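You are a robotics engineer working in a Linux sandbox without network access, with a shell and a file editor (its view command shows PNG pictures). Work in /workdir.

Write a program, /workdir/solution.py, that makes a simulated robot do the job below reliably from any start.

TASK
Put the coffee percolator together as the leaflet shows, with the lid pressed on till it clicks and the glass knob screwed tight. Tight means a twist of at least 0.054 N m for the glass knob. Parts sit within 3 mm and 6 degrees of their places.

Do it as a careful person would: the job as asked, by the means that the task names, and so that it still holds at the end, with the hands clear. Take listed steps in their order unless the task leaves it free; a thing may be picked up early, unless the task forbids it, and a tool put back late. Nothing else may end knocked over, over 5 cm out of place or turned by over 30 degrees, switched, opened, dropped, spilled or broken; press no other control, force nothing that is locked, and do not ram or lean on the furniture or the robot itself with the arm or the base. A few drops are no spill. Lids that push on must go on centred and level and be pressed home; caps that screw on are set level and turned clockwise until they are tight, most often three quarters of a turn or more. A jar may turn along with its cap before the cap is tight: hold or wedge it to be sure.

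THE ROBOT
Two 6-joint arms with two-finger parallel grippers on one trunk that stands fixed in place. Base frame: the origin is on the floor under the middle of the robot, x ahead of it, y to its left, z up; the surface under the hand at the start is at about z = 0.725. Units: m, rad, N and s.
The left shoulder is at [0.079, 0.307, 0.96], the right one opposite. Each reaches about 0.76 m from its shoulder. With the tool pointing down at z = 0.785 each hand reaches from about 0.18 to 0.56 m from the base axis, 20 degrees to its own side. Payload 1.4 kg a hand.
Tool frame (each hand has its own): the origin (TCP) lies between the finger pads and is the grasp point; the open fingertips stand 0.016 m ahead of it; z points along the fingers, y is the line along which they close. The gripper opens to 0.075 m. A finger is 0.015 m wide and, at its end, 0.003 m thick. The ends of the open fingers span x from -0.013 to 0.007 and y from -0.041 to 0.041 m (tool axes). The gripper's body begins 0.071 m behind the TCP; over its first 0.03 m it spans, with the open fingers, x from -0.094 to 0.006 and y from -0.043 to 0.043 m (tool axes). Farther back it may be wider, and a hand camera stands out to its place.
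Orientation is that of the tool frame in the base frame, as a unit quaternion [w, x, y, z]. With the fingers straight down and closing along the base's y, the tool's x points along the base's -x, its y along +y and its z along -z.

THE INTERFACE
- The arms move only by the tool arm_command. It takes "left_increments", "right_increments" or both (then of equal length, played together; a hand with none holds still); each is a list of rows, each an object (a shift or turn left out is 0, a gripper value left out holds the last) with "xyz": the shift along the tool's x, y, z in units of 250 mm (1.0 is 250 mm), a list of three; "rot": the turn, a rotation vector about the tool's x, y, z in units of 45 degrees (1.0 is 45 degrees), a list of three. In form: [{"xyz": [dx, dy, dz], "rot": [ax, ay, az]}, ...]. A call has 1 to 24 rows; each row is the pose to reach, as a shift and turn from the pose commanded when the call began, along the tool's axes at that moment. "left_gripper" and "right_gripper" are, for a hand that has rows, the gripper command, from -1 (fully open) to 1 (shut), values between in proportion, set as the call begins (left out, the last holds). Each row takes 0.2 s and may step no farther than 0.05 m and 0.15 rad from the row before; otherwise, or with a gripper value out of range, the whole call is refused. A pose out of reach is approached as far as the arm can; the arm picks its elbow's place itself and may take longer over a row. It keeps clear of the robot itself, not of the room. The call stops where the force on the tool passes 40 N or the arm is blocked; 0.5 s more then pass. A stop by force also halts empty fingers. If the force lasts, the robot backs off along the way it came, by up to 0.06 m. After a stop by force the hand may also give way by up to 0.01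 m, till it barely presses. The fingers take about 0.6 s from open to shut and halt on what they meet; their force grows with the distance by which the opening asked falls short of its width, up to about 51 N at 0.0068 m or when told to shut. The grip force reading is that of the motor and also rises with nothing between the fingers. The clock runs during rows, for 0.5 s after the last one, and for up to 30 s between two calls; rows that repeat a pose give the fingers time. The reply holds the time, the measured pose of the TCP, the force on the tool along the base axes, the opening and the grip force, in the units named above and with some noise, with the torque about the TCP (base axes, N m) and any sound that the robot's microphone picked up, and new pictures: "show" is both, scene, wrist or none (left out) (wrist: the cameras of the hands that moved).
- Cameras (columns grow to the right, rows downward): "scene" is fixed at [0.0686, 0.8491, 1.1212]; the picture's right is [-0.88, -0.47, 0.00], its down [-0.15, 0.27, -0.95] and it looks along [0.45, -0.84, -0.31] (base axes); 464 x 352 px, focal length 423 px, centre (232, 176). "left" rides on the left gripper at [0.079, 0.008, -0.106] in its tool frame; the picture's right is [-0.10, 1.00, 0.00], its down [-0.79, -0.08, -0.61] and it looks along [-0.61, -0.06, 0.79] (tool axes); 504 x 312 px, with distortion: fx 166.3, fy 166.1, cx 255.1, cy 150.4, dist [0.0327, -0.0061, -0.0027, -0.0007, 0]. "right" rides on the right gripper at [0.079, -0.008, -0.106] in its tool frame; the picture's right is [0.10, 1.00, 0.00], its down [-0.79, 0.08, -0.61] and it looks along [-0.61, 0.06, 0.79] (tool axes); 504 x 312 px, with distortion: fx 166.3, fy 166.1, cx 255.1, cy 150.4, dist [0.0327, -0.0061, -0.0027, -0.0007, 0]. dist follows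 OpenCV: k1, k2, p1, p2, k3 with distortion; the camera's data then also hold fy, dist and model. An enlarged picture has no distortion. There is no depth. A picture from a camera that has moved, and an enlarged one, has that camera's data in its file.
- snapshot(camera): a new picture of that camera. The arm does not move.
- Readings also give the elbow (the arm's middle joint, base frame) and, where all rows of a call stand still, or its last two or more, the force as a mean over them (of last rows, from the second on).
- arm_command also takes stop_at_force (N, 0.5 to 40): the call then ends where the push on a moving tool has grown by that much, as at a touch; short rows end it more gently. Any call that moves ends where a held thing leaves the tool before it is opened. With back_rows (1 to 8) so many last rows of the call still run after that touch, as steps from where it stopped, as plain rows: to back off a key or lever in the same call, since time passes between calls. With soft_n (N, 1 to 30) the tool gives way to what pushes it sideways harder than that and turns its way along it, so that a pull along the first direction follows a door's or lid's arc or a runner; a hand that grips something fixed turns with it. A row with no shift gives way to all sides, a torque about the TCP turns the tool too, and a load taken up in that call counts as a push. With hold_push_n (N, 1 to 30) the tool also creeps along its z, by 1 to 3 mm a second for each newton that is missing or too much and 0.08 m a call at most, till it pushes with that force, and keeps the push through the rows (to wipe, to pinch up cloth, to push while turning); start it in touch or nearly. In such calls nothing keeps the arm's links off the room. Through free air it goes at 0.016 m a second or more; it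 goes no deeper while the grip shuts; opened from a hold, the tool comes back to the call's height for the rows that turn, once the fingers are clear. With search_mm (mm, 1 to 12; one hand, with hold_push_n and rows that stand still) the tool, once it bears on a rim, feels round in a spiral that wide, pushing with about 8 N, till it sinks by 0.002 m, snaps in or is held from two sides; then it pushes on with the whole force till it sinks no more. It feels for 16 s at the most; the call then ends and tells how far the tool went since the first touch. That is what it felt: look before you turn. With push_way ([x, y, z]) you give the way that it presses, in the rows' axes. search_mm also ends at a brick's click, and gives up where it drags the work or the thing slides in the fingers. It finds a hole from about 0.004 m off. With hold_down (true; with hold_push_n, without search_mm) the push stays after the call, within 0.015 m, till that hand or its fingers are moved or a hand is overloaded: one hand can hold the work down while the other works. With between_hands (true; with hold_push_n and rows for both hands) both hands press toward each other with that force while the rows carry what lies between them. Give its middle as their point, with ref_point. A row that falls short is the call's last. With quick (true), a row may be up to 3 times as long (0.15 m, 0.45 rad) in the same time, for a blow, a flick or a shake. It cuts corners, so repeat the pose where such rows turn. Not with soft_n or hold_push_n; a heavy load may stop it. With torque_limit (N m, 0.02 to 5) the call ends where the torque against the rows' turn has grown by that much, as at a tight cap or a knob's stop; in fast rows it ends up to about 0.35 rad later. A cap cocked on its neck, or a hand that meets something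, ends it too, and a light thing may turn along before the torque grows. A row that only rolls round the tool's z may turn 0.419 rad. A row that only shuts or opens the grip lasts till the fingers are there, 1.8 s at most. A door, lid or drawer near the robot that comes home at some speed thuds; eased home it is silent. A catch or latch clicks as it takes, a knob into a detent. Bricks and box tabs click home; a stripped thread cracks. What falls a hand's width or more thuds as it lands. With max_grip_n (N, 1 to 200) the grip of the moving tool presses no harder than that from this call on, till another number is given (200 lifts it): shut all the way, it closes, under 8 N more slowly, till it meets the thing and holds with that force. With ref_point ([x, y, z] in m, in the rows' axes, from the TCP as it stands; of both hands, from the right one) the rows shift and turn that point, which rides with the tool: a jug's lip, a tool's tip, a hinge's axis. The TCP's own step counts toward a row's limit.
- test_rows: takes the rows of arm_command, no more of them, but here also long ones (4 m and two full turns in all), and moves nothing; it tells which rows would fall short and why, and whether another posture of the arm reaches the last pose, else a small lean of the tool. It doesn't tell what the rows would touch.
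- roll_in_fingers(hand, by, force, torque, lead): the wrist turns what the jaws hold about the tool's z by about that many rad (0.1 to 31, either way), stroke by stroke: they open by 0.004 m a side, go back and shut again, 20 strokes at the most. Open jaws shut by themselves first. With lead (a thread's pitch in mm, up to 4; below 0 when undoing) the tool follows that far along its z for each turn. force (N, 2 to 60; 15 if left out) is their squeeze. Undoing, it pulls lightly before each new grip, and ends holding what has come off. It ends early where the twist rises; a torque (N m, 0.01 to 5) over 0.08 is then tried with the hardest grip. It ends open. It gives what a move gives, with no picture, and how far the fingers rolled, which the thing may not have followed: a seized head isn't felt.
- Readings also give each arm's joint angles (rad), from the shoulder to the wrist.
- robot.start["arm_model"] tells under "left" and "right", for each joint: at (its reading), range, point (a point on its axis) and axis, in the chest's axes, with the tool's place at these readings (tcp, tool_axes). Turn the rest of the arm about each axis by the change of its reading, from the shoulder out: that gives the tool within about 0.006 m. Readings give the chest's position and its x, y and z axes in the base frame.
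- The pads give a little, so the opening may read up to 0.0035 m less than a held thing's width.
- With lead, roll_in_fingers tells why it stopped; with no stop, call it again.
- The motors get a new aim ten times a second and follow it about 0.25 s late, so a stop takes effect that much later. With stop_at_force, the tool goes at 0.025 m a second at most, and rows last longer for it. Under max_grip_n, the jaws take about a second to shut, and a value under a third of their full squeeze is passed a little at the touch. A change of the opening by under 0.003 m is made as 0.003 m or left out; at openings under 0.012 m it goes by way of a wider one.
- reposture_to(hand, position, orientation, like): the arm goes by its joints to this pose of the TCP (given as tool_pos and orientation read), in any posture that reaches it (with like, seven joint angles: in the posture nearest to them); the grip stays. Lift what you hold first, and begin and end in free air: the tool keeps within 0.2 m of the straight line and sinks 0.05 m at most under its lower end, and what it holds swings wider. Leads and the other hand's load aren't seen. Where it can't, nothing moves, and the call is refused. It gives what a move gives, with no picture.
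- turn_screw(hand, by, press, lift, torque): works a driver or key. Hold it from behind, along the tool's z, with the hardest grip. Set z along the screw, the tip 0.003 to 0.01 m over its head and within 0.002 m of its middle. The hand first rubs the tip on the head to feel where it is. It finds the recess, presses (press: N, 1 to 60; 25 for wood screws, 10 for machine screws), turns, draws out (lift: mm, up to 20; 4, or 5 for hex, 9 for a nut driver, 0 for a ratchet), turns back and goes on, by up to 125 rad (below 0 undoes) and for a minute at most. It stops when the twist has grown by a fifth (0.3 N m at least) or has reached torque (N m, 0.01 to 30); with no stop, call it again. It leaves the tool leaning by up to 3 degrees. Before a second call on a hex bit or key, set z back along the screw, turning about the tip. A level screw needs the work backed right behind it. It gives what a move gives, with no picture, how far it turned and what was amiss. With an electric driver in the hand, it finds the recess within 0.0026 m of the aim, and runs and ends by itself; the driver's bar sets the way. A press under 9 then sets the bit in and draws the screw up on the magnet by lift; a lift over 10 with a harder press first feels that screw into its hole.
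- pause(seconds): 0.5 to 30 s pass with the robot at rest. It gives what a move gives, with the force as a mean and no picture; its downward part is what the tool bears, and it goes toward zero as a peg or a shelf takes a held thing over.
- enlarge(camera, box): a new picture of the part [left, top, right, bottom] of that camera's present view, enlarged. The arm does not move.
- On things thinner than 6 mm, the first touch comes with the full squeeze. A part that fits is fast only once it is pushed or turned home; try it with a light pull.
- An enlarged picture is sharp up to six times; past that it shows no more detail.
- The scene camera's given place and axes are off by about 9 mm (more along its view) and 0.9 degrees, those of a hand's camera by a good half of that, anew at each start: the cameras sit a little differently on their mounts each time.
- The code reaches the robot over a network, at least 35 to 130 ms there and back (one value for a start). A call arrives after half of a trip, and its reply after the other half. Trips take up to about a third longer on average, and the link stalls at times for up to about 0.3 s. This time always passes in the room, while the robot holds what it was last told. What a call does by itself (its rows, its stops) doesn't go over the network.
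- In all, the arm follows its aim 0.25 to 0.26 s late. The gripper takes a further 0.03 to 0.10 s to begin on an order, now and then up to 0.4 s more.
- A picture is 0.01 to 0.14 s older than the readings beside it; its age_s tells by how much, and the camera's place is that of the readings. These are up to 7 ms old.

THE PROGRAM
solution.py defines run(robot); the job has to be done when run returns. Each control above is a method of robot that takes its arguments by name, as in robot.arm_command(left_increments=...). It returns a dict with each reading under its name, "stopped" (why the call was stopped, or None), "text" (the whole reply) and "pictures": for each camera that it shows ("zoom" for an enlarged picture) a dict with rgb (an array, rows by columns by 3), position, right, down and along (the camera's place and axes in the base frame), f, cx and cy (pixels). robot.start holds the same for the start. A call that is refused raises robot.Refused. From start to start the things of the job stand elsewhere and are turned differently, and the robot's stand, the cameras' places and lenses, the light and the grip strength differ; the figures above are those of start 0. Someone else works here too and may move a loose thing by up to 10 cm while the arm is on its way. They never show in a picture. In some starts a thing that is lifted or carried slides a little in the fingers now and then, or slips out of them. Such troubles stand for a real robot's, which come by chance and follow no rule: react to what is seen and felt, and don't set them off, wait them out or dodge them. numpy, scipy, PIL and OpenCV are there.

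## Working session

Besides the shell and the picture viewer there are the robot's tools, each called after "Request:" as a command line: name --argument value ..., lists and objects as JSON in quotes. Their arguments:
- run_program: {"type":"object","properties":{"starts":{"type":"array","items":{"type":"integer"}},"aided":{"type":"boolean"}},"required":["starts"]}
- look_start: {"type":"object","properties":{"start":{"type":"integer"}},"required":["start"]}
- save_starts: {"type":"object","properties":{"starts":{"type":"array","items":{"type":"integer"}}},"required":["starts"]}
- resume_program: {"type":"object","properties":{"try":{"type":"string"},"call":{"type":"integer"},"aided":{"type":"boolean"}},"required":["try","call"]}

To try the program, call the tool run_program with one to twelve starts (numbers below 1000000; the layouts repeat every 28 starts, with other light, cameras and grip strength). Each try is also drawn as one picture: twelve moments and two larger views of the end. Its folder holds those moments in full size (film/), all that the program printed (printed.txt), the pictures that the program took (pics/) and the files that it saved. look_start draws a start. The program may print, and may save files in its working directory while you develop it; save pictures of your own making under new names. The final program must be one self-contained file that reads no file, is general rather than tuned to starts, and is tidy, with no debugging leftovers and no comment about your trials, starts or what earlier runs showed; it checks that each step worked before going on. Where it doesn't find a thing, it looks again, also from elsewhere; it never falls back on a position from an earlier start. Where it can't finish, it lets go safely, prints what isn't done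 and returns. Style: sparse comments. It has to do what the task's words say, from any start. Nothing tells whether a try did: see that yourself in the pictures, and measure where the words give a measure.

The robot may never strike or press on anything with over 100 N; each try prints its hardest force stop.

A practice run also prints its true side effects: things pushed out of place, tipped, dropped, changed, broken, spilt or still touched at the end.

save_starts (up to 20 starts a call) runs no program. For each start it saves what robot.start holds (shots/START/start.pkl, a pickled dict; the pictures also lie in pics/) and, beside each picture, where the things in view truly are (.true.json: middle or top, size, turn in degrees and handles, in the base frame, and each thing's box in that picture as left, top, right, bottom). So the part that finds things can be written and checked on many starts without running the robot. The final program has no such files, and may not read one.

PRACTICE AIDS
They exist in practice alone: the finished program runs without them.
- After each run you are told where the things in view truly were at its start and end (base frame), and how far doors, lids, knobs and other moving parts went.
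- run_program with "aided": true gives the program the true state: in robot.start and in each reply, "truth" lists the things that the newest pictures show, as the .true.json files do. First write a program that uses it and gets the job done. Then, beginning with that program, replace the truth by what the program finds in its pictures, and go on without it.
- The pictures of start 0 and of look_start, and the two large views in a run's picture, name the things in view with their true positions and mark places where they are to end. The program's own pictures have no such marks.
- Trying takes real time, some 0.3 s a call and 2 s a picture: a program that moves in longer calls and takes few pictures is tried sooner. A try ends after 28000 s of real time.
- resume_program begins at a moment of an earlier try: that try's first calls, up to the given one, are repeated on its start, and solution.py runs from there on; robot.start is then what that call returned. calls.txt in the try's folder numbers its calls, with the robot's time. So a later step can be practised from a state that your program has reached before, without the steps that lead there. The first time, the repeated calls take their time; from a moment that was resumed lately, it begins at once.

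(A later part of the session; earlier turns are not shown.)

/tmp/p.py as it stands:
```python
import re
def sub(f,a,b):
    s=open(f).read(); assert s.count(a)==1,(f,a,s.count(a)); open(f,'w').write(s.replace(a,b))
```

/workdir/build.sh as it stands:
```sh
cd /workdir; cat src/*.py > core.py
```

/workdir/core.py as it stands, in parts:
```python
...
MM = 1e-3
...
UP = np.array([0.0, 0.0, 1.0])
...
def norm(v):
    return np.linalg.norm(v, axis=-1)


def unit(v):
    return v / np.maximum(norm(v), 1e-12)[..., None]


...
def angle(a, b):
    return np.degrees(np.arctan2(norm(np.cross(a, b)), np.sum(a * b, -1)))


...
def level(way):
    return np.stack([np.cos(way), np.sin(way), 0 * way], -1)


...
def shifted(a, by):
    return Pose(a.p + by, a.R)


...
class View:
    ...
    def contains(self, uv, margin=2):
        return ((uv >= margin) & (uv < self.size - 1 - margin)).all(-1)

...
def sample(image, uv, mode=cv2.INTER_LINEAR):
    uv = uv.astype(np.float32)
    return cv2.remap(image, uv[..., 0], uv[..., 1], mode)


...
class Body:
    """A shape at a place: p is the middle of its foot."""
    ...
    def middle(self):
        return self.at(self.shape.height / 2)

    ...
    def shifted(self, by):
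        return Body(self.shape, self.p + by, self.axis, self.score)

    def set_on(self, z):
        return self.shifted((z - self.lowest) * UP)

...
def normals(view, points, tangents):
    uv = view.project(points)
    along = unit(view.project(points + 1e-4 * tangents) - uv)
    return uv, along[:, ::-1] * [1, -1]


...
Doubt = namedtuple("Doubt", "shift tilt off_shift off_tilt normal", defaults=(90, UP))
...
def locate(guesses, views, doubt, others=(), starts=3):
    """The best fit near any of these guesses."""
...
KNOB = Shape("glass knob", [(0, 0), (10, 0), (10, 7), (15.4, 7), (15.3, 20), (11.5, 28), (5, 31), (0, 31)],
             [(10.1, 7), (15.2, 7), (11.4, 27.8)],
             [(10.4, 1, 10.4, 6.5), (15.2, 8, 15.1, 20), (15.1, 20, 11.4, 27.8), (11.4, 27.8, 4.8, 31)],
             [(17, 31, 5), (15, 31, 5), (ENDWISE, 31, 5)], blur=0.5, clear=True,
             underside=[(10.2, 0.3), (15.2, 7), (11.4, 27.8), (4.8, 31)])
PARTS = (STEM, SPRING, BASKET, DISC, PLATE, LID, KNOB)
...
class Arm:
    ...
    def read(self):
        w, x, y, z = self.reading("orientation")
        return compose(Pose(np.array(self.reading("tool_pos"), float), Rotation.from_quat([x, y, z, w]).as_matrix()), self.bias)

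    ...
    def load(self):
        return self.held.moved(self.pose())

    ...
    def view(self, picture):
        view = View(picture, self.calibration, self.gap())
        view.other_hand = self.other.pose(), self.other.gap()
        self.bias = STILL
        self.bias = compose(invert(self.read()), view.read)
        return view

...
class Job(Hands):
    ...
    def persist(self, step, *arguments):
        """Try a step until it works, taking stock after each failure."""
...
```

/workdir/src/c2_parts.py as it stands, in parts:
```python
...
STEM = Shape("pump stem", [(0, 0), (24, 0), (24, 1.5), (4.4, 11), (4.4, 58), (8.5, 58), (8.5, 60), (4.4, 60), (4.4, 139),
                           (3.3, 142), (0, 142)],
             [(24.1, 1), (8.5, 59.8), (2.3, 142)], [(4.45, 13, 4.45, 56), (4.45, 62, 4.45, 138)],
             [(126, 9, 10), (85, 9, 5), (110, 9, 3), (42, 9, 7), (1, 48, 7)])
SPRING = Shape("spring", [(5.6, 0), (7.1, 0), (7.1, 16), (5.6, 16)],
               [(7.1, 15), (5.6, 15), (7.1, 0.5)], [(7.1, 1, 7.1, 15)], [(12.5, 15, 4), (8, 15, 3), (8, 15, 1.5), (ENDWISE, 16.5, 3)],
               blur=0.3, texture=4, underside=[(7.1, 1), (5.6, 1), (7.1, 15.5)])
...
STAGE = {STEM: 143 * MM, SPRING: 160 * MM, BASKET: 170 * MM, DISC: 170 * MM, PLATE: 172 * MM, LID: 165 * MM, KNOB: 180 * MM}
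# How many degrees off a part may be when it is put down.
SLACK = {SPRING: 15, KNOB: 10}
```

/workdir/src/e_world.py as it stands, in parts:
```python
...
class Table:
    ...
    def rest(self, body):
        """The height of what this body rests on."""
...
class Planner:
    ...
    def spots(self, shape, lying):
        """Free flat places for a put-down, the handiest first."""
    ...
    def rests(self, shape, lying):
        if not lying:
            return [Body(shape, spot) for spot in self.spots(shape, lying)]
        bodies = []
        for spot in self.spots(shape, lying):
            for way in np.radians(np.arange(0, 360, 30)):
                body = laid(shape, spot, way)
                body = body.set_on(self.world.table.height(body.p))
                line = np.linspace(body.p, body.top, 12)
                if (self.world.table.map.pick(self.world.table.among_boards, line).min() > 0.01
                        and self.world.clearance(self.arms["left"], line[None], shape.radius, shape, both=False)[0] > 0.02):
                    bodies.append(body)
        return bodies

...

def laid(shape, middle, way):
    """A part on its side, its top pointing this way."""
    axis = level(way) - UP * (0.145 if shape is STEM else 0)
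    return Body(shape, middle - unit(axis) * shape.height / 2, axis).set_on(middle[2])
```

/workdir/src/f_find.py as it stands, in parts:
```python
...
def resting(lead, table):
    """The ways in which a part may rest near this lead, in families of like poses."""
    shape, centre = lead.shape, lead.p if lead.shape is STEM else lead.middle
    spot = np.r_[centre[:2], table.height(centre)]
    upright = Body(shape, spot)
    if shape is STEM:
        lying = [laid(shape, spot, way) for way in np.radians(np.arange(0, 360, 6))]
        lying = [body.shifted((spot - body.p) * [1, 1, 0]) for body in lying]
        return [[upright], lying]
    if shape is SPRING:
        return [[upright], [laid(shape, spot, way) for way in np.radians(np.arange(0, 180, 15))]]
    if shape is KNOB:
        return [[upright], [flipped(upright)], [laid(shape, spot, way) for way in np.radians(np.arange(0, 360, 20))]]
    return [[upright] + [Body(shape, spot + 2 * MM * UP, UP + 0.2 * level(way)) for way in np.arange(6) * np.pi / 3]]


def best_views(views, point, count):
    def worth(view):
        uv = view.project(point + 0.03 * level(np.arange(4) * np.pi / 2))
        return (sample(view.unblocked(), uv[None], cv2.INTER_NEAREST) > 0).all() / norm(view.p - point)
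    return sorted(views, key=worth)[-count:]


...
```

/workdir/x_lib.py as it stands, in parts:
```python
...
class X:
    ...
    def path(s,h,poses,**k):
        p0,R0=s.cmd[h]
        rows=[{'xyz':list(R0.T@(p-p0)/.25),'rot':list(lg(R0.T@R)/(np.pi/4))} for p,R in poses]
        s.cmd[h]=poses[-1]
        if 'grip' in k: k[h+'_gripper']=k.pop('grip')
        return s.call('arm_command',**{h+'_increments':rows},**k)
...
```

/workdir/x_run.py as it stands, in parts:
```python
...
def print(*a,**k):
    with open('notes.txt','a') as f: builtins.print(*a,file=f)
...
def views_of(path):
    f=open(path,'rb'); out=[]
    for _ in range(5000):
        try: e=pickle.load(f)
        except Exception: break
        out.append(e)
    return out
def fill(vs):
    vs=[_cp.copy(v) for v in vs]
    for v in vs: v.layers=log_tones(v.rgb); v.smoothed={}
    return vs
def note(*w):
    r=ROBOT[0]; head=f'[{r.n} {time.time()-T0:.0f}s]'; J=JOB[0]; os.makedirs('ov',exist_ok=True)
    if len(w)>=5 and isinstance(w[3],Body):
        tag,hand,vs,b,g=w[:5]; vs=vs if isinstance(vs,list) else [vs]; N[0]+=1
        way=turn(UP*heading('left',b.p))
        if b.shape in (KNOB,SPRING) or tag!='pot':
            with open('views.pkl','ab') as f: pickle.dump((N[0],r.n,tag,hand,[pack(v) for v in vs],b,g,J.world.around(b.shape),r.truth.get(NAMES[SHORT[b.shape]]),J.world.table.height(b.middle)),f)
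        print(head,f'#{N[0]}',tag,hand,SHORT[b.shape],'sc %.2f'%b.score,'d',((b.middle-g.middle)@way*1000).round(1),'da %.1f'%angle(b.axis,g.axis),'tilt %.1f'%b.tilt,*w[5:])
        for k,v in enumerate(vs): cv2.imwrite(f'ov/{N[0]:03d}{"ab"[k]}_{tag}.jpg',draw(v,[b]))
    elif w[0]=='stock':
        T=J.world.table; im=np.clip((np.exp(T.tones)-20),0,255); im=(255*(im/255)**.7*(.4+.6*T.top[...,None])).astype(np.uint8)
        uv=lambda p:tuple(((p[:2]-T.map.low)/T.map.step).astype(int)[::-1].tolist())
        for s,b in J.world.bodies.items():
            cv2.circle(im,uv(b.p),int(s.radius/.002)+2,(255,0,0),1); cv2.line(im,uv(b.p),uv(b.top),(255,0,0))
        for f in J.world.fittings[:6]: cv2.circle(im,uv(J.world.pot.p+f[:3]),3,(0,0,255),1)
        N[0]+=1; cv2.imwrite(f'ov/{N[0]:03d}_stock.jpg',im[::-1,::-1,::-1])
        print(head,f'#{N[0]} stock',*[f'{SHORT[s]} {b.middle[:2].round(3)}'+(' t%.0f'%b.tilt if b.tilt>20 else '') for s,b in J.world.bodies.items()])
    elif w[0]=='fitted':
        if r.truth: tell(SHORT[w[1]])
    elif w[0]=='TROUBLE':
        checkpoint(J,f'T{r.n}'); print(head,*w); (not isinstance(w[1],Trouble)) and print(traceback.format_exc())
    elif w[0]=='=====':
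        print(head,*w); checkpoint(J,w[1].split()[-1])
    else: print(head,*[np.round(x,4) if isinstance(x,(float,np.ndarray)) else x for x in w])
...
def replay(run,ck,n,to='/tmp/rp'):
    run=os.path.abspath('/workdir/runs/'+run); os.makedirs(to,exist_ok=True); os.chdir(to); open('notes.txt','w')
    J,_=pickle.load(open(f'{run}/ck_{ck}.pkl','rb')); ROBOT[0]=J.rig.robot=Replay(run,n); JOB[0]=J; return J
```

```bash
cd /workdir && export OMP_NUM_THREADS=1 && cat > x_r7.py <<'E'
from x_run import *
import glob
P=builtins.print
E=[]
for f in sorted(glob.glob('/tmp/d/*_knob/views.pkl')):
    for e in views_of(f):
        n,call,tag,hand,vs,b,g,others,t,h=e
        if b.shape is not KNOB or tag not in('examine','sight'): continue
        near=norm((np.array(t['centre'])-b.middle)[:2])<.04
        E.append((f.split('/')[3],)+e+(near,))
        P(len(E)-1,f.split('/')[3],n,tag,hand,'%.2f'%b.score,'tilt %.0f way %.0f'%(b.tilt,np.degrees(np.arctan2(*b.axis[1::-1]))),near and ((np.array(t['centre'])-b.middle)*1000).round(),near and (t['tilt'],t['yaw'],t['size']) )
P(t)
pickle.dump(E,open('/tmp/kn.pkl','wb'))
E
timeout 100 python3 x_r7.py | sed -E 's/ +/ /g' | cut -c1-130
```

```text
0 0_knob 1 examine right 0.66 tilt 172 way -25 [ 3. 3. -7.] (180, -108.0, [0.032, 0.032, 0.031])
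1 0_knob 2 examine right 0.59 tilt 179 way 162 [ 5. 4. -9.] (180, -108.0, [0.032, 0.032, 0.031])
2 0_knob 3 sight right 0.62 tilt 179 way -104 [12. 7. -9.] (180, -108.0, [0.032, 0.032, 0.031])
3 0_knob 4 sight right 0.43 tilt 178 way -108 [2. 6. 0.] (180, -108.0, [0.032, 0.032, 0.031])
4 0_knob 6 examine right 0.63 tilt 176 way -22 [14. -3. -1.] (180, -108.0, [0.032, 0.032, 0.031])
5 0_knob 7 examine right 0.60 tilt 178 way -179 [15. -4. 0.] (180, -108.0, [0.032, 0.032, 0.031])
6 0_knob 8 examine left 0.37 tilt 90 way 88 False False
7 0_knob 9 examine left 0.39 tilt 90 way 86 False False
8 0_knob 10 sight right 0.60 tilt 179 way 126 [16. -3. -2.] (180, -108.0, [0.032, 0.032, 0.031])
9 0_knob 11 sight right 0.70 tilt 180 way 98 [20. -7. -1.] (180, -108.0, [0.032, 0.032, 0.031])
10 0_knob 14 examine right 0.59 tilt 89 way 149 [20. -7. -2.] (90, -121.0, [0.032, 0.032, 0.031])
11 0_knob 15 examine right 0.75 tilt 89 way 150 [20. -4. -2.] (90, -121.0, [0.032, 0.032, 0.031])
12 0_knob 16 sight left 0.61 tilt 88 way 147 [12. -2. 8.] (90, -121.0, [0.032, 0.032, 0.031])
13 0_knob 17 sight left 0.46 tilt 88 way 145 [20. -5. 0.] (90, -121.0, [0.032, 0.032, 0.031])
14 0_knob 19 examine right 0.60 tilt 90 way 149 [15. -4. -2.] (90, -121.0, [0.032, 0.032, 0.031])
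15 0_knob 20 examine right 0.76 tilt 89 way 151 [17. -3. -2.] (90, -121.0, [0.032, 0.032, 0.031])
16 0_knob 21 sight left 0.61 tilt 88 way 147 [12. -2. 8.] (90, -121.0, [0.032, 0.032, 0.031])
17 0_knob 22 sight left 0.45 tilt 87 way 149 [14. -3. -0.] (90, -121.0, [0.032, 0.032, 0.031])
18 0_knob 24 examine right 0.60 tilt 90 way 150 [16. -4. -2.] (90, -121.0, [0.032, 0.032, 0.031])
19 0_knob 25 examine right 0.75 tilt 89 way 150 [17. -3. -2.] (90, -121.0, [0.032, 0.032, 0.031])
20 0_knob 26 sight left 0.61 tilt 88 way 147 [10. -3. 9.] (90, -121.0, [0.032, 0.032, 0.031])
21 0_knob 27 sight left 0.46 tilt 87 way 148 [15. -2. -1.] (90, -121.0, [0.032, 0.032, 0.031])
22 0_knob 29 examine right 0.58 tilt 90 way 149 [15. -4. -1.] (90, -121.0, [0.032, 0.032, 0.031])
23 0_knob 30 examine right 0.74 tilt 89 way 150 [16. -4. -2.] (90, -121.0, [0.032, 0.032, 0.031])
24 0_knob 31 sight left 0.60 tilt 88 way 147 [11. -3. 8.] (90, -121.0, [0.032, 0.032, 0.031])
25 0_knob 32 sight left 0.45 tilt 88 way 147 [15. -3. -0.] (90, -121.0, [0.032, 0.032, 0.031])
26 0_knob 34 examine right 0.59 tilt 90 way 150 [16. -5. -2.] (90, -121.0, [0.032, 0.032, 0.031])
27 0_knob 35 examine right 0.75 tilt 89 way 150 [17. -3. -2.] (90, -121.0, [0.032, 0.032, 0.031])
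28 0_knob 36 sight left 0.60 tilt 88 way 147 [11. -3. 8.] (90, -121.0, [0.032, 0.032, 0.031])
29 0_knob 37 sight left 0.47 tilt 88 way 149 [20. -6. -0.] (90, -121.0, [0.032, 0.032, 0.031])
30 11_knob 38 examine right 0.59 tilt 1 way 24 [-1. 12. -8.] (0, -90.0, [0.032, 0.032, 0.031])
31 11_knob 39 examine right 0.68 tilt 1 way 59 [ 0. 14. -9.] (0, -90.0, [0.032, 0.032, 0.031])
32 11_knob 40 sight left 0.59 tilt 1 way -29 [15. -1. 9.] (0, -90.0, [0.032, 0.032, 0.031])
33 11_knob 41 sight left 0.57 tilt 3 way -46 [11. 7. 11.] (0, -90.0, [0.032, 0.032, 0.031])
34 11_knob 43 examine right 0.31 tilt 91 way -83 False False
35 11_knob 44 examine right 0.32 tilt 91 way 94 False False
36 11_knob 45 examine right 0.62 tilt 1 way 65 [ 6. -5. -1.] (0, -83.0, [0.032, 0.032, 0.031])
37 11_knob 46 examine right 0.64 tilt 0 way -23 [ 6. -4. -1.] (0, -83.0, [0.032, 0.032, 0.031])
38 11_knob 47 sight left 0.54 tilt 1 way -33 [16. -2. 9.] (0, -83.0, [0.032, 0.032, 0.031])
39 11_knob 48 sight left 0.49 tilt 1 way -39 [ 2. -1. -1.] (0, -83.0, [0.032, 0.032, 0.031])
40 11_knob 50 examine right 0.59 tilt 0 way 23 [ 6. -4. -2.] (0, -83.0, [0.032, 0.032, 0.031])
41 11_knob 51 examine right 0.64 tilt 0 way -36 [ 6. -4. -1.] (0, -83.0, [0.032, 0.032, 0.031])
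42 11_knob 52 examine right 0.34 tilt 89 way -84 False False
43 11_knob 53 examine right 0.32 tilt 89 way -82 False False
44 11_knob 54 examine left 0.33 tilt 5 way -43 False False
45 11_knob 55 examine left 0.36 tilt 91 way 40 False False
46 11_knob 56 sight left 0.41 tilt 3 way -60 [19. -9. 4.] (0, -83.0, [0.032, 0.032, 0.031])
47 11_knob 57 sight left 0.50 tilt 3 way -102 [ 9. -2. -2.] (0, -83.0, [0.032, 0.032, 0.031])
48 11_knob 59 examine left 0.41 tilt 88 way 74 False False
49 11_knob 60 examine right 0.61 tilt 1 way 17 [ 6. -5. -1.] (0, -82.0, [0.032, 0.032, 0.031])
50 11_knob 61 examine right 0.62 tilt 0 way -43 [ 6. -4. -1.] (0, -82.0, [0.032, 0.032, 0.031])
51 11_knob 62 examine right 0.36 tilt 90 way 96 False False
52 11_knob 63 examine right 0.38 tilt 91 way 80 False False
53 11_knob 64 sight left 0.57 tilt 1 way -33 [16. -1. 10.] (0, -82.0, [0.032, 0.032, 0.031])
54 11_knob 65 sight left 0.53 tilt 2 way 3 [11. 1. -3.] (0, -82.0, [0.032, 0.032, 0.031])
55 11_knob 67 examine right 0.59 tilt 1 way -22 [ 6. -5. -1.] (0, -95.0, [0.032, 0.032, 0.031])
56 11_knob 68 examine right 0.64 tilt 0 way 23 [ 7. -4. -1.] (0, -95.0, [0.032, 0.032, 0.031])
57 11_knob 69 examine left 0.32 tilt 90 way -95 False False
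58 11_knob 70 examine left 0.31 tilt 90 way -58 False False
59 11_knob 71 examine left 0.38 tilt 179 way 41 False False
60 11_knob 72 examine left 0.35 tilt 177 way 41 False False
61 11_knob 73 sight left 0.53 tilt 1 way -21 [18. -1. 10.] (0, -95.0, [0.032, 0.032, 0.031])
62 11_knob 74 sight left 0.51 tilt 1 way 172 [10. -7. 2.] (0, -95.0, [0.032, 0.032, 0.031])
63 11_knob 76 examine left 0.38 tilt 88 way 74 False False
64 11_knob 77 examine right 0.57 tilt 0 way 53 [ 6. -4. -1.] (0, -95.0, [0.032, 0.032, 0.031])
65 11_knob 78 examine right 0.64 tilt 0 way 25 [ 7. -4. -1.] (0, -95.0, [0.032, 0.032, 0.031])
66 11_knob 79 examine right 0.35 tilt 90 way 98 False False
67 11_knob 80 examine right 0.33 tilt 89 way 96 False False
68 11_knob 81 examine left 0.30 tilt 90 way 179 False False
69 11_knob 82 examine left 0.32 tilt 91 way 161 False False
70 11_knob 83 sight left 0.56 tilt 1 way -30 [17. -1. 9.] (0, -95.0, [0.032, 0.032, 0.031])
71 11_knob 84 sight left 0.48 tilt 1 way -107 [12. -5. -3.] (0, -95.0, [0.032, 0.032, 0.031])
72 2_knob 1 examine right 0.54 tilt 1 way -140 [ 6. 7. -4.] (0, 151.0, [0.032, 0.032, 0.031])
73 2_knob 2 examine right 0.55 tilt 1 way -116 [ 6. 7. -2.] (0, 151.0, [0.032, 0.032, 0.031])
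74 2_knob 3 sight left 0.57 tilt 1 way -100 [10. 7. 3.] (0, 151.0, [0.032, 0.032, 0.031])
75 2_knob 4 sight left 0.59 tilt 1 way -85 [ 5. 12. 4.] (0, 151.0, [0.032, 0.032, 0.031])
76 2_knob 6 examine right 0.50 tilt 89 way 138 [ 7. 8. -1.] (117, -91.0, [0.032, 0.032, 0.031])
77 2_knob 7 examine right 0.40 tilt 91 way 147 [5. 7. 2.] (117, -91.0, [0.032, 0.032, 0.031])
78 2_knob 8 examine left 0.23 tilt 91 way 180 False False
79 2_knob 9 examine left 0.21 tilt 90 way 163 False False
80 2_knob 10 sight left 0.34 tilt 90 way 146 [17. 15. 2.] (117, -91.0, [0.032, 0.032, 0.031])
81 2_knob 12 examine right 0.54 tilt 89 way 138 [ 7. 8. -1.] (117, -91.0, [0.032, 0.032, 0.031])
82 2_knob 13 examine right 0.37 tilt 88 way 155 [6. 8. 1.] (117, -91.0, [0.032, 0.032, 0.031])
83 2_knob 14 examine left 0.31 tilt 91 way 180 False False
84 2_knob 15 examine left 0.24 tilt 90 way 158 False False
85 2_knob 16 examine left 0.34 tilt 88 way 119 False False
86 2_knob 17 examine left 0.41 tilt 89 way -41 False False
87 2_knob 18 sight left 0.34 tilt 87 way 149 [16. 14. 1.] (117, -91.0, [0.032, 0.032, 0.031])
88 2_knob 20 examine right 0.48 tilt 90 way 139 [6. 8. 0.] (117, -91.0, [0.032, 0.032, 0.031])
89 2_knob 21 examine right 0.37 tilt 87 way 155 [6. 8. 0.] (117, -91.0, [0.032, 0.032, 0.031])
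90 2_knob 22 examine left 0.25 tilt 91 way 166 False False
91 2_knob 23 examine left 0.29 tilt 91 way -180 False False
92 2_knob 24 examine left 0.40 tilt 89 way 179 False False
93 2_knob 25 examine left 0.27 tilt 91 way 2 False False
94 2_knob 26 sight left 0.33 tilt 87 way 155 [ 6. 21. 6.] (117, -91.0, [0.032, 0.032, 0.031])
95 2_knob 28 examine right 0.46 tilt 89 way 138 [7. 8. 0.] (117, -91.0, [0.032, 0.032, 0.031])
96 2_knob 29 examine right 0.36 tilt 88 way 155 [6. 8. 1.] (117, -91.0, [0.032, 0.032, 0.031])
97 2_knob 30 examine left 0.30 tilt 90 way -176 False False
98 2_knob 31 examine left 0.20 tilt 90 way -161 False False
99 2_knob 32 examine right 0.29 tilt 179 way -148 False False
100 2_knob 33 examine right 0.30 tilt 5 way -47 False False
101 2_knob 35 examine right 0.53 tilt 90 way 138 [ 6. 8. -0.] (117, -91.0, [0.032, 0.032, 0.031])
102 2_knob 36 examine right 0.46 tilt 86 way 157 [ 7. 9. -0.] (117, -91.0, [0.032, 0.032, 0.031])
103 2_knob 37 examine left 0.33 tilt 91 way -178 False False
104 2_knob 38 examine left 0.30 tilt 91 way 1 False False
105 2_knob 39 examine right 0.29 tilt 90 way 98 False False
106 2_knob 40 examine right 0.35 tilt 90 way 97 False False
107 2_knob 41 sight left 0.33 tilt 86 way 154 [ 6. 22. 5.] (117, -91.0, [0.032, 0.032, 0.031])
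108 3_knob 42 examine left 0.71 tilt 176 way -96 [19. 1. -4.] (180, -30.0, [0.032, 0.032, 0.031])
109 3_knob 43 examine left 0.67 tilt 176 way -83 [18. 1. -1.] (180, -30.0, [0.032, 0.032, 0.031])
110 3_knob 44 sight right 0.58 tilt 180 way 121 [22. 2. -1.] (180, -30.0, [0.032, 0.032, 0.031])
111 3_knob 45 sight right 0.61 tilt 180 way 107 [21. 1. -1.] (180, -30.0, [0.032, 0.032, 0.031])
112 3_knob 48 examine left 0.37 tilt 90 way 38 [16. 3. 3.] (116, -137.0, [0.032, 0.032, 0.031])
113 3_knob 49 examine left 0.36 tilt 171 way 112 [21. 2. 2.] (116, -137.0, [0.032, 0.032, 0.031])
114 3_knob 51 examine left 0.35 tilt 176 way 20 [22. 1. -2.] (116, -137.0, [0.032, 0.032, 0.031])
115 3_knob 52 examine left 0.37 tilt 171 way 112 [21. 1. 1.] (116, -137.0, [0.032, 0.032, 0.031])
116 3_knob 53 examine right 0.24 tilt 6 way 173 False False
117 3_knob 54 examine right 0.21 tilt 90 way -82 False False
118 3_knob 56 examine left 0.58 tilt 90 way 133 [16. 4. 2.] (116, -137.0, [0.032, 0.032, 0.031])
119 3_knob 57 examine left 0.33 tilt 90 way 57 [19. 2. 2.] (116, -137.0, [0.032, 0.032, 0.031])
120 3_knob 58 examine left 0.65 tilt 90 way 5 False False
121 3_knob 59 examine left 0.53 tilt 90 way 80 False False
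122 3_knob 60 examine left 0.24 tilt 90 way 97 False False
123 3_knob 61 examine left 0.26 tilt 91 way 179 False False
124 3_knob 63 examine left 0.36 tilt 176 way 16 [21. 0. -1.] (116, -137.0, [0.032, 0.032, 0.031])
125 3_knob 64 examine left 0.35 tilt 175 way -73 [20. 2. 1.] (116, -137.0, [0.032, 0.032, 0.031])
126 3_knob 65 examine right 0.28 tilt 90 way -97 False False
127 3_knob 66 examine right 0.27 tilt 89 way -82 False False
128 3_knob 67 examine right 0.44 tilt 10 way -53 False False
129 3_knob 68 examine right 0.25 tilt 1 way -74 False False
130 3_knob 69 examine right 0.27 tilt 0 way -11 False False
131 3_knob 71 examine left 0.33 tilt 175 way 18 [22. 1. -1.] (116, -137.0, [0.032, 0.032, 0.031])
132 3_knob 72 examine left 0.34 tilt 176 way -71 [20. 3. 1.] (116, -137.0, [0.032, 0.032, 0.031])
133 3_knob 73 examine right 0.28 tilt 89 way 95 False False
134 3_knob 74 examine right 0.29 tilt 89 way 82 False False
135 3_knob 75 examine left 0.35 tilt 90 way 91 False False
136 3_knob 76 examine left 0.36 tilt 90 way 19 False False
137 3_knob 77 examine left 0.37 tilt 91 way 92 False False
138 3_knob 78 examine left 0.40 tilt 90 way -76 False False
139 3_knob 80 examine left 0.56 tilt 90 way 133 [16. 4. 2.] (116, -137.0, [0.032, 0.032, 0.031])
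140 3_knob 81 examine left 0.33 tilt 90 way 57 [18. 2. 3.] (116, -137.0, [0.032, 0.032, 0.031])
141 3_knob 82 examine right 0.27 tilt 90 way -99 False False
142 3_knob 83 examine right 0.29 tilt 89 way -117 False False
143 3_knob 84 examine left 0.23 tilt 90 way -83 False False
144 3_knob 85 examine left 0.20 tilt 91 way -76 False False
145 3_knob 86 examine left 0.35 tilt 91 way 96 False False
146 3_knob 87 examine left 0.34 tilt 90 way -78 False False
147 3_knob 88 sight left 0.32 tilt 89 way 54 [14. -2. 0.] (116, -137.0, [0.032, 0.032, 0.031])
148 8_knob 85 examine right 0.60 tilt 0 way -105 [-10. 6. -2.] (0, -76.0, [0.032, 0.032, 0.031])
149 8_knob 86 examine right 0.55 tilt 1 way -127 [-10. 7. -0.] (0, -76.0, [0.032, 0.032, 0.031])
150 8_knob 87 sight left 0.63 tilt 1 way 3 [-4. 4. 2.] (0, -76.0, [0.032, 0.032, 0.031])
151 8_knob 88 sight left 0.61 tilt 1 way -6 [-8. 10. 3.] (0, -76.0, [0.032, 0.032, 0.031])
152 9_knob 89 examine right 0.55 tilt 1 way 69 [ 4. 9. -9.] (0, 85.0, [0.032, 0.032, 0.031])
153 9_knob 90 examine right 0.55 tilt 1 way 71 [ 3. 9. -9.] (0, 85.0, [0.032, 0.032, 0.031])
154 9_knob 91 sight left 0.57 tilt 1 way -17 [3. 4. 1.] (0, 85.0, [0.032, 0.032, 0.031])
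155 9_knob 92 sight left 0.47 tilt 1 way -10 [11. 12. 2.] (0, 85.0, [0.032, 0.032, 0.031])
{'name': 'glass knob', 'centre': [0.518, 0.117, 0.9], 'size': [0.032, 0.032, 0.031], 'yaw': 115.0, 'tilt': 0, 'foot_top_z': [0.884
```

```bash
cd /workdir && cat > /tmp/e3.py <<'E'
import sys; sys.path.insert(0,'/tmp')
from p import sub
f='src/c2_parts.py'
sub(f,"# How many degrees off","""# The tilts (degrees) at which a part can come to rest.
RESTS = {STEM: (0, 98), SPRING: (0, 90), KNOB: (0, 52, 90, 116, 156, 180)}
# How many degrees off""")
f='src/e_world.py'
sub(f,'''def laid(shape, middle, way):
    """A part on its side, its top pointing this way."""
    axis = level(way) - UP * (0.145 if shape is STEM else 0)
    return Body(shape, middle - unit(axis) * shape.height / 2, axis).set_on(middle[2])''','''def laid(shape, middle, way, tilt):
    """A part at rest over this spot, its top tilted this way."""
    axis = np.sin(np.radians(tilt)) * level(way) + np.cos(np.radians(tilt)) * UP
    return Body(shape, middle - axis * shape.height / 2, axis).set_on(middle[2])''')
sub(f,'''        for spot in self.spots(shape, lying):
            for way in np.radians(np.arange(0, 360, 30)):
                body = laid(shape, spot, way)
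''','''        for spot in self.spots(shape, lying):
            for way in np.radians(np.arange(0, 360, 30)):
                body = laid(shape, spot, way, 98 if shape is STEM else 90)
''')
f='src/f_find.py'
s=open(f).read()
a=s.index("    upright = Body(shape, spot)"); b=s.index("def best_views")
s=s[:a]+'''    if shape not in RESTS:
        return [[Body(shape, spot)] + [Body(shape, spot + 2 * MM * UP, UP + 0.2 * level(way)) for way in np.arange(6) * np.pi / 3]]
    ways = np.radians({STEM: np.arange(0, 360, 6), SPRING: np.arange(0, 180, 15), KNOB: np.arange(0, 360, 20)}[shape])
    families = [[laid(shape, spot, way, tilt) for way in (ways if tilt % 180 else ways[:1])] for tilt in RESTS[shape]]
    return [[body.shifted((spot - body.p) * [1, 1, 0] * (shape is STEM)) for body in family] for family in families]


'''+s[b:]
open(f,'w').write(s)
E
python3 /tmp/e3.py; ./build.sh; export OMP_NUM_THREADS=1; cat > x_r8.py <<'E'
from x_run import *
import sys
P=builtins.print
E=pickle.load(open('/tmp/kn.pkl','rb'))
class T:
    def height(s,p): return s.z
pos=[0,1,10,11,30,31,72,73,76,77,81,82,108,109,112,113,118,119,148,149,152,153]
neg=[6,34,44,48,59,86,92,120,121,128,138]
for gain in map(float,sys.argv[1:]):
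  P('gain',gain); t0=time.time()
  for i in pos+neg:
    run,n,call,tag,hand,vs,b,g,others,t,h,near=E[i]; vs=fill(vs); tb=T(); tb.z=h
    for v in vs: v.layers=v.layers*np.float32(gain)
    fits=[locate(f,vs,Doubt(0.012,7,4*MM,2),others) for f in resting(b.shifted(np.array([.004,-.003,0])),tb)]
    sc=np.array([f.score for f in fits]); f=fits[sc.argmax()]
    err=angle(f.axis,laid(KNOB,b.p,np.radians(t['yaw']-90),t['tilt']).axis) if near else -1
    P(i,run[:2],t['tilt'] if near else 'neg',sc.round(2),'err %.0f'%err,'***'*(err>15))
  P(time.time()-t0)
E
(timeout 570 python3 x_r8.py 1 > /tmp/a.log 2>&1 &) ; timeout 570 python3 x_r8.py 1.8 > /tmp/b.log; sleep 8; paste /tmp/a.log /tmp/b.log | sed -E 's/ +/ /g'
```

```text
gain 1.0	gain 1.8
Traceback (most recent call last):	
 File "/workdir/x_r8.py", line 17, in <module>	
 P(i,run[:2],t['tilt'] if near else 'neg',sc.round(2),'err %.0f'%err,'***'*(err>15))	
 ~~~~~^^~~~~~~~	
TypeError: can't multiply sequence by non-int of type 'numpy.bool'	Traceback (most recent call last):
  File "/workdir/x_r8.py", line 17, in <module>
    P(i,run[:2],t['tilt'] if near else 'neg',sc.round(2),'err %.0f'%err,'***'*(err>15))
                                                                        ~~~~~^^~~~~~~~
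TypeError: can't multiply sequence by non-int of type 'numpy.bool'
```

```bash
cd /workdir && export OMP_NUM_THREADS=1; sed -i "s/'\*\*\*'\*(err>15)/'***'*int(err>15)/" x_r8.py; timeout 570 python3 x_r8.py 1 > /tmp/a.log 2>&1 & timeout 570 python3 /workdir/x_r8.py 1.8 > /tmp/b.log; wait; paste /tmp/a.log /tmp/b.log | sed -E 's/ +/ /g'
```

```text
gain 1.0	gain 1.8
0 0_ 180 [0.36 0.4 0.5 0.41 0.54 0.64] err 8 	0 0_ 180 [0.44 0.49 0.56 0.45 0.62 0.74] err 9 
1 0_ 180 [0.31 0.48 0.47 0.44 0.42 0.59] err 1 	1 0_ 180 [0.35 0.53 0.48 0.37 0.48 0.65] err 1 
10 0_ 90 [0.26 0.34 0.59 0.32 0.38 0.32] err 1 	10 0_ 90 [0.37 0.44 0.71 0.43 0.47 0.44] err 1 
11 0_ 90 [0.31 0.47 0.74 0.49 0.48 0.41] err 1 	11 0_ 90 [0.4 0.54 0.79 0.54 0.54 0.52] err 1 
30 11 0 [0.59 0.42 0.44 0.46 0.46 0.49] err 1 	30 11 0 [0.73 0.5 0.55 0.53 0.62 0.61] err 1 
31 11 0 [0.68 0.49 0.51 0.44 0.49 0.48] err 1 	31 11 0 [0.79 0.59 0.52 0.56 0.58 0.54] err 1 
72 2_ 0 [0.54 0.36 0.51 0.42 0.51 0.49] err 1 	72 2_ 0 [0.63 0.42 0.59 0.48 0.57 0.55] err 0 
73 2_ 0 [0.55 0.41 0.44 0.44 0.37 0.45] err 1 	73 2_ 0 [0.68 0.49 0.51 0.53 0.47 0.54] err 1 
76 2_ 117 [0.2 0.27 0.5 0.51 0.36 0.26] err 43 ***	76 2_ 117 [0.26 0.35 0.58 0.61 0.44 0.33] err 43 ***
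77 2_ 117 [0.22 0.28 0.4 0.53 0.3 0.26] err 43 ***	77 2_ 117 [0.33 0.41 0.55 0.69 0.43 0.41] err 43 ***
81 2_ 117 [0.22 0.28 0.54 0.55 0.37 0.27] err 42 ***	81 2_ 117 [0.33 0.38 0.63 0.65 0.43 0.35] err 42 ***
82 2_ 117 [0.23 0.28 0.4 0.54 0.35 0.27] err 43 ***	82 2_ 117 [0.33 0.41 0.54 0.7 0.47 0.41] err 43 ***
108 3_ 180 [0.46 0.43 0.42 0.39 0.62 0.7 ] err 5 	108 3_ 180 [0.56 0.53 0.51 0.48 0.7 0.8 ] err 7 
109 3_ 180 [0.42 0.58 0.46 0.53 0.65 0.67] err 4 	109 3_ 180 [0.49 0.62 0.54 0.61 0.73 0.75] err 5 
112 3_ 116 [0.27 0.28 0.41 0.63 0.36 0.34] err 10 	112 3_ 116 [0.38 0.41 0.54 0.73 0.46 0.47] err 10 
113 3_ 116 [0.31 0.37 0.34 0.51 0.37 0.36] err 9 	113 3_ 116 [0.43 0.47 0.47 0.64 0.5 0.5 ] err 9 
118 3_ 116 [0.25 0.33 0.57 0.57 0.35 0.42] err 26 ***	118 3_ 116 [0.38 0.44 0.68 0.69 0.44 0.51] err 10 
119 3_ 116 [0.29 0.34 0.33 0.55 0.33 0.35] err 9 	119 3_ 116 [0.42 0.48 0.49 0.68 0.45 0.48] err 9 
148 8_ 0 [0.6 0.34 0.41 0.37 0.51 0.5 ] err 0 	148 8_ 0 [0.72 0.43 0.49 0.41 0.61 0.6 ] err 1 
149 8_ 0 [0.55 0.4 0.38 0.43 0.39 0.47] err 1 	149 8_ 0 [0.68 0.51 0.46 0.52 0.47 0.58] err 1 
152 9_ 0 [0.55 0.38 0.46 0.46 0.47 0.46] err 1 	152 9_ 0 [0.69 0.47 0.53 0.51 0.57 0.56] err 1 
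153 9_ 0 [0.55 0.43 0.46 0.36 0.5 0.38] err 1 	153 9_ 0 [0.65 0.48 0.51 0.44 0.56 0.45] err 1 
6 0_ neg [0.26 0.28 0.39 0.28 0.26 0.32] err -1 	6 0_ neg [0.38 0.42 0.49 0.39 0.42 0.44] err -1 
34 11 neg [0.24 0.28 0.33 0.28 0.4 0.24] err -1 	34 11 neg [0.33 0.42 0.34 0.32 0.47 0.3 ] err -1 
44 11 neg [0.32 0.37 0.33 0.35 0.36 0.27] err -1 	44 11 neg [0.48 0.51 0.47 0.54 0.52 0.45] err -1 
48 11 neg [0.3 0.3 0.41 0.28 0.32 0.28] err -1 	48 11 neg [0.44 0.43 0.52 0.44 0.47 0.42] err -1 
59 11 neg [0.35 0.34 0.39 0.34 0.35 0.32] err -1 	59 11 neg [0.42 0.47 0.49 0.47 0.46 0.43] err -1 
86 2_ neg [0.22 0.36 0.4 0.36 0.39 0.27] err -1 	86 2_ neg [0.28 0.41 0.43 0.4 0.44 0.32] err -1 
92 2_ neg [0.31 0.27 0.41 0.29 0.31 0.34] err -1 	92 2_ neg [0.41 0.34 0.43 0.31 0.39 0.21] err -1 
120 3_ neg [0.51 0.58 0.66 0.54 0.56 0.47] err -1 	120 3_ neg [0.58 0.62 0.71 0.55 0.59 0.52] err -1 
121 3_ neg [0.53 0.55 0.61 0.5 0.57 0.45] err -1 	121 3_ neg [0.59 0.59 0.65 0.49 0.61 0.58] err -1 
128 3_ neg [0.44 0.35 0.34 0.41 0.38 0.39] err -1 	128 3_ neg [0.49 0.45 0.43 0.46 0.48 0.41] err -1 
138 3_ neg [0.26 0.31 0.43 0.36 0.4 0.34] err -1 	138 3_ neg [0.3 0.33 0.48 0.39 0.45 0.33] err -1 
96.40882420539856	94.6844470500946
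```

```bash
cd /workdir && export OMP_NUM_THREADS=1; cat > x_fe.py <<'E'
from x_run import *
def make(K,TH,WIDE=2):
  def find_edges(view, points, tangents, reach, sigma):
    uv, n = normals(view, points, tangents)
    step = sigma / 2
    s = np.arange(-int(reach / step) - 3, int(reach / step) + 4) * step
    tones = view.tones(0.8 * sigma)
    strips = [sample(tones, (uv + n[:, ::-1] * [t, -t] * sigma)[:, None] + n[:, None] * s[:, None]) for t in (-WIDE, 0, WIDE)]
    strip = sum(strips) / 3
    slope = np.sqrt(((strip[:, 2:] - strip[:, :-2]) ** 2).mean(2))
    skew = (((strips[2] - strips[0])[:, 2:-2] / (2*WIDE)) ** 2).mean(2)
    before, here, after = slope[:, :-2], slope[:, 1:-1], slope[:, 2:]
    strength = here ** 2 / (here ** 2 + K * skew + TH ** 2) * ((here >= before) & (here > after))
    s = s[2:-2]
    k = np.arange(len(uv)), (strength * here ** 0.2 * np.exp(-(s / reach) ** 2)).argmax(1)
    bend = np.minimum(2 * (before[k] - 2 * here[k] + after[k]), -1e-9)
    offset = s[k[1]] + step * np.clip((before[k] - after[k]) / bend, -0.5, 0.5)
    return uv, n, offset, strength[k] * view.contains(uv, 3)
  return find_edges
E
cat > x_r8.py <<'E'
from x_fe import *
import sys
P=builtins.print
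E=pickle.load(open('/tmp/kn.pkl','rb'))
class T:
    def height(s,p): return s.z
pos=[0,10,30,72,76,81,108,112,118,148,152]
neg=[6,34,44,48,59,86,92,120,121,128,138]
for a in sys.argv[1:]:
  core.find_edges=make(*eval(a))
  def sc(i):
    run,n,call,tag,hand,vs,b,g,others,t,h,near=E[i]; vs=fill(vs); tb=T(); tb.z=h
    return np.array([locate(f,vs,Doubt(0.012,7,4*MM,2),others).score for f in resting(b.shifted(np.array([.004,-.003,0])),tb)])
  T_,M=[],[]
  for i in pos:
    s=(sc(i)+sc(i+1))/2; k=np.argmin(np.abs(np.array(RESTS[KNOB])-E[i][9]['tilt'])); T_.append(s[k]); M.append(s[k]-np.delete(s,k).max())
  P(a,'\n true',np.round(T_,2),'\n marg',np.round(M,2),'%.3f'%np.mean(M),'\n neg ',np.round([sc(i).max() for i in neg],2))
E
timeout 570 python3 x_r8.py "0,.03" "4,.02" "12,.015"> /tmp/a.log 2>&1 & timeout 570 python3 /workdir/x_r8.py "12,.02" "25,.012,3" "6,.012" > /tmp/b.log; wait; cat /tmp/a.log /tmp/b.log | sed -E 's/ +/ /g'
```

```text
0,.03 
 true [0.61 0.67 0.64 0.55 0.52 0.54 0.68 0.57 0.56 0.57 0.55] 
 marg [0.13 0.24 0.15 0.07 0.07 0.07 0.05 0.2 0.11 0.08 0.07] 0.113 
 neg [0.39 0.4 0.37 0.41 0.39 0.4 0.41 0.66 0.61 0.44 0.43]
4,.02 
 true [0.61 0.65 0.65 0.56 0.56 0.58 0.69 0.59 0.57 0.58 0.57] 
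 marg [0.13 0.26 0.15 0.1 0.1 0.1 0.03 0.2 0.11 0.1 0.12] 0.128 
 neg [0.4 0.39 0.42 0.4 0.36 0.39 0.4 0.52 0.51 0.4 0.37]
12,.015 
 true [0.55 0.61 0.59 0.51 0.54 0.55 0.65 0.55 0.54 0.54 0.54] 
 marg [0.11 0.26 0.15 0.11 0.12 0.11 0.03 0.19 0.11 0.11 0.13] 0.129 
 neg [0.38 0.38 0.41 0.37 0.31 0.36 0.39 0.42 0.41 0.38 0.34]
12,.02 
 true [0.52 0.59 0.56 0.48 0.51 0.52 0.61 0.52 0.52 0.5 0.5 ] 
 marg [0.1 0.27 0.15 0.09 0.11 0.11 0.01 0.19 0.12 0.09 0.12] 0.124 
 neg [0.36 0.36 0.37 0.34 0.29 0.35 0.36 0.41 0.41 0.37 0.34]
25,.012,3 
 true [0.44 0.57 0.54 0.47 0.5 0.52 0.58 0.53 0.51 0.48 0.49] 
 marg [0.04 0.26 0.15 0.11 0.13 0.13 0. 0.18 0.11 0.1 0.13] 0.121 
 neg [0.38 0.36 0.38 0.33 0.27 0.33 0.37 0.36 0.36 0.35 0.3 ]
6,.012 
 true [0.62 0.67 0.68 0.59 0.61 0.62 0.71 0.62 0.61 0.62 0.62] 
 marg [0.12 0.26 0.17 0.12 0.12 0.11 0.04 0.18 0.11 0.13 0.15] 0.136 
 neg [0.44 0.41 0.47 0.46 0.38 0.4 0.43 0.5 0.49 0.42 0.38]
```

```bash
cd /workdir && export OMP_NUM_THREADS=1; sed -i "s/if b.shape in (KNOB,SPRING) or tag!='pot':/if tag!='pot' or N[0]%4==0:/" x_run.py; cat > x_r6.py <<'E'
from x_run import *
import sys,re
for s in sys.argv[1:]:
    run=f'024_start{s}'
    n=int(re.search(r'\[(\d+) \d+s\] ===== pump',open(f'/workdir/runs/{run}/notes.txt').read()).group(1))
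    J=replay(run,'stem',n,f'/tmp/d/{s}_all')
    try:
        for shape in PARTS[:-1]: J.persist(J.install,shape)
    except BaseException as e: builtins.print(s,repr(e))
E
timeout 570 python3 x_r6.py 9 3 & timeout 570 python3 x_r6.py 2 0; wait; ls -la /tmp/d/*all/views.pkl
```

```text
-rw-r--r-- 1 agent agent 63812106 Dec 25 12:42 /tmp/d/0_all/views.pkl
-rw-r--r-- 1 agent agent 64282354 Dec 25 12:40 /tmp/d/2_all/views.pkl
-rw-r--r-- 1 agent agent 63343118 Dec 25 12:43 /tmp/d/3_all/views.pkl
-rw-r--r-- 1 agent agent 62863112 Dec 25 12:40 /tmp/d/9_all/views.pkl
```

```bash
cd /workdir && export OMP_NUM_THREADS=1; cat > x_r9.py <<'E'
from x_fe import *
import sys,glob,collections
P=builtins.print
old=core.find_edges; new=make(9,.014)
R=collections.defaultdict(list)
for f in sys.argv[1:]:
    for n,call,tag,hand,vs,b,g,others,t,h in views_of(f'/tmp/d/{f}/views.pkl'):
        vs=fill(vs); d=Doubt(2*MM,2,1.5*MM,2); r=[]
        far=b.shifted(np.array([.012,.009,0])*(1+b.shape.radius/.03))
        for fe in (old,new):
            core.find_edges=fe; r+=[locate([b],vs,d,others),locate([far],vs,d,others)]
        R[SHORT[b.shape],tag].append((r[0].score,r[2].score,r[1].score,r[3].score,norm(r[0].middle-r[2].middle)*1000,b.score))
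        if b.score<.42: P('low',f,n,tag,SHORT[b.shape],np.round(R[SHORT[b.shape],tag][-1],2))
pickle.dump(dict(R),open(f'/tmp/R{sys.argv[1]}.pkl','wb'))
E
timeout 570 python3 x_r9.py 9_all 3_all & timeout 570 python3 x_r9.py 2_all 0_all; wait; python3 - <<'E'
import pickle,numpy as np
A,B=(pickle.load(open(f'/tmp/R{s}_all.pkl','rb')) for s in (9,2))
for k in sorted(set(A)|set(B)):
    v=np.array(A.get(k,[])+B.get(k,[])); v=v[v[:,5]>=.42]
    if len(v): print(k,len(v),'true old %.2f/%.2f new %.2f/%.2f'%(v[:,0].min(),v[:,0].mean(),v[:,1].min(),v[:,1].mean()),'false old %.2f/%.2f new %.2f/%.2f'%(v[:,2].mean(),v[:,2].max(),v[:,3].mean(),v[:,3].max()),'mv %.2f/%.1f'%(np.median(v[:,4]),v[:,4].max()))
E
```

```text
low 9_all 132 sight lid [0.19 0.15 0.07 0.09 0.49 0.2 ]
low 3_all 178 examine spring [0.1  0.21 0.08 0.19 0.68 0.11]
low 3_all 182 sight spring [0.25 0.21 0.03 0.1  0.1  0.2 ]
low 3_all 188 seated spring [0.44 0.27 0.22 0.16 0.58 0.37]
('basket', 'examine') 5 true old 0.78/0.83 new 0.79/0.84 false old 0.17/0.22 new 0.15/0.18 mv 0.02/0.0
('basket', 'held') 26 true old 0.59/0.66 new 0.56/0.64 false old 0.23/0.37 new 0.15/0.41 mv 0.06/1.3
('basket', 'seated') 4 true old 0.78/0.80 new 0.74/0.76 false old 0.20/0.22 new 0.13/0.13 mv 0.04/0.2
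('basket', 'sight') 10 true old 0.59/0.79 new 0.57/0.78 false old 0.19/0.27 new 0.16/0.23 mv 0.02/0.1
('disc', 'examine') 8 true old 0.78/0.83 new 0.72/0.79 false old 0.20/0.28 new 0.13/0.20 mv 0.04/0.1
('disc', 'held') 26 true old 0.61/0.76 new 0.58/0.71 false old 0.27/0.41 new 0.16/0.28 mv 0.05/1.8
('disc', 'seated') 4 true old 0.81/0.83 new 0.68/0.72 false old 0.44/0.51 new 0.23/0.26 mv 0.11/0.2
('disc', 'sight') 16 true old 0.61/0.77 new 0.56/0.74 false old 0.20/0.31 new 0.13/0.24 mv 0.04/0.4
('lid', 'examine') 7 true old 0.72/0.77 new 0.72/0.77 false old 0.12/0.14 new 0.12/0.15 mv 0.01/0.0
('lid', 'held') 26 true old 0.49/0.64 new 0.47/0.61 false old 0.19/0.25 new 0.14/0.20 mv 0.03/1.1
('lid', 'sight') 12 true old 0.64/0.73 new 0.61/0.73 false old 0.16/0.26 new 0.15/0.23 mv 0.01/1.2
('plate', 'examine') 4 true old 0.77/0.81 new 0.75/0.77 false old 0.20/0.27 new 0.17/0.22 mv 0.03/0.0
('plate', 'held') 23 true old 0.59/0.68 new 0.52/0.64 false old 0.24/0.29 new 0.15/0.20 mv 0.04/0.6
('plate', 'seated') 4 true old 0.72/0.74 new 0.66/0.69 false old 0.23/0.25 new 0.17/0.18 mv 0.05/0.1
('plate', 'sight') 8 true old 0.69/0.74 new 0.69/0.73 false old 0.19/0.24 new 0.16/0.21 mv 0.01/0.0
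('pot', 'pot') 86 true old 0.34/0.72 new 0.35/0.71 false old 0.23/0.42 new 0.16/0.36 mv 0.06/1.9
('spring', 'examine') 11 true old 0.66/0.72 new 0.49/0.56 false old 0.11/0.23 new 0.11/0.15 mv 0.28/1.4
('spring', 'held') 19 true old 0.71/0.79 new 0.50/0.60 false old 0.26/0.51 new 0.20/0.39 mv 0.17/2.7
('spring', 'seated') 4 true old 0.75/0.80 new 0.53/0.59 false old 0.23/0.28 new 0.20/0.23 mv 0.10/1.5
('spring', 'sight') 8 true old 0.76/0.83 new 0.49/0.62 false old 0.19/0.37 new 0.15/0.25 mv 0.24/0.8
('stem', 'examine') 4 true old 0.84/0.86 new 0.81/0.82 false old 0.20/0.30 new 0.15/0.24 mv 0.04/0.1
('stem', 'held') 8 true old 0.59/0.79 new 0.52/0.73 false old 0.28/0.36 new 0.21/0.28 mv 0.06/0.3
('stem', 'seated') 4 true old 0.69/0.73 new 0.59/0.63 false old 0.29/0.33 new 0.24/0.26 mv 0.09/0.1
('stem', 'sight') 8 true old 0.79/0.87 new 0.76/0.84 false old 0.23/0.36 new 0.19/0.31 mv 0.04/0.1
('stem', 'stem') 42 true old 0.46/0.66 new 0.34/0.55 false old 0.33/0.43 new 0.25/0.32 mv 0.23/2.4
```

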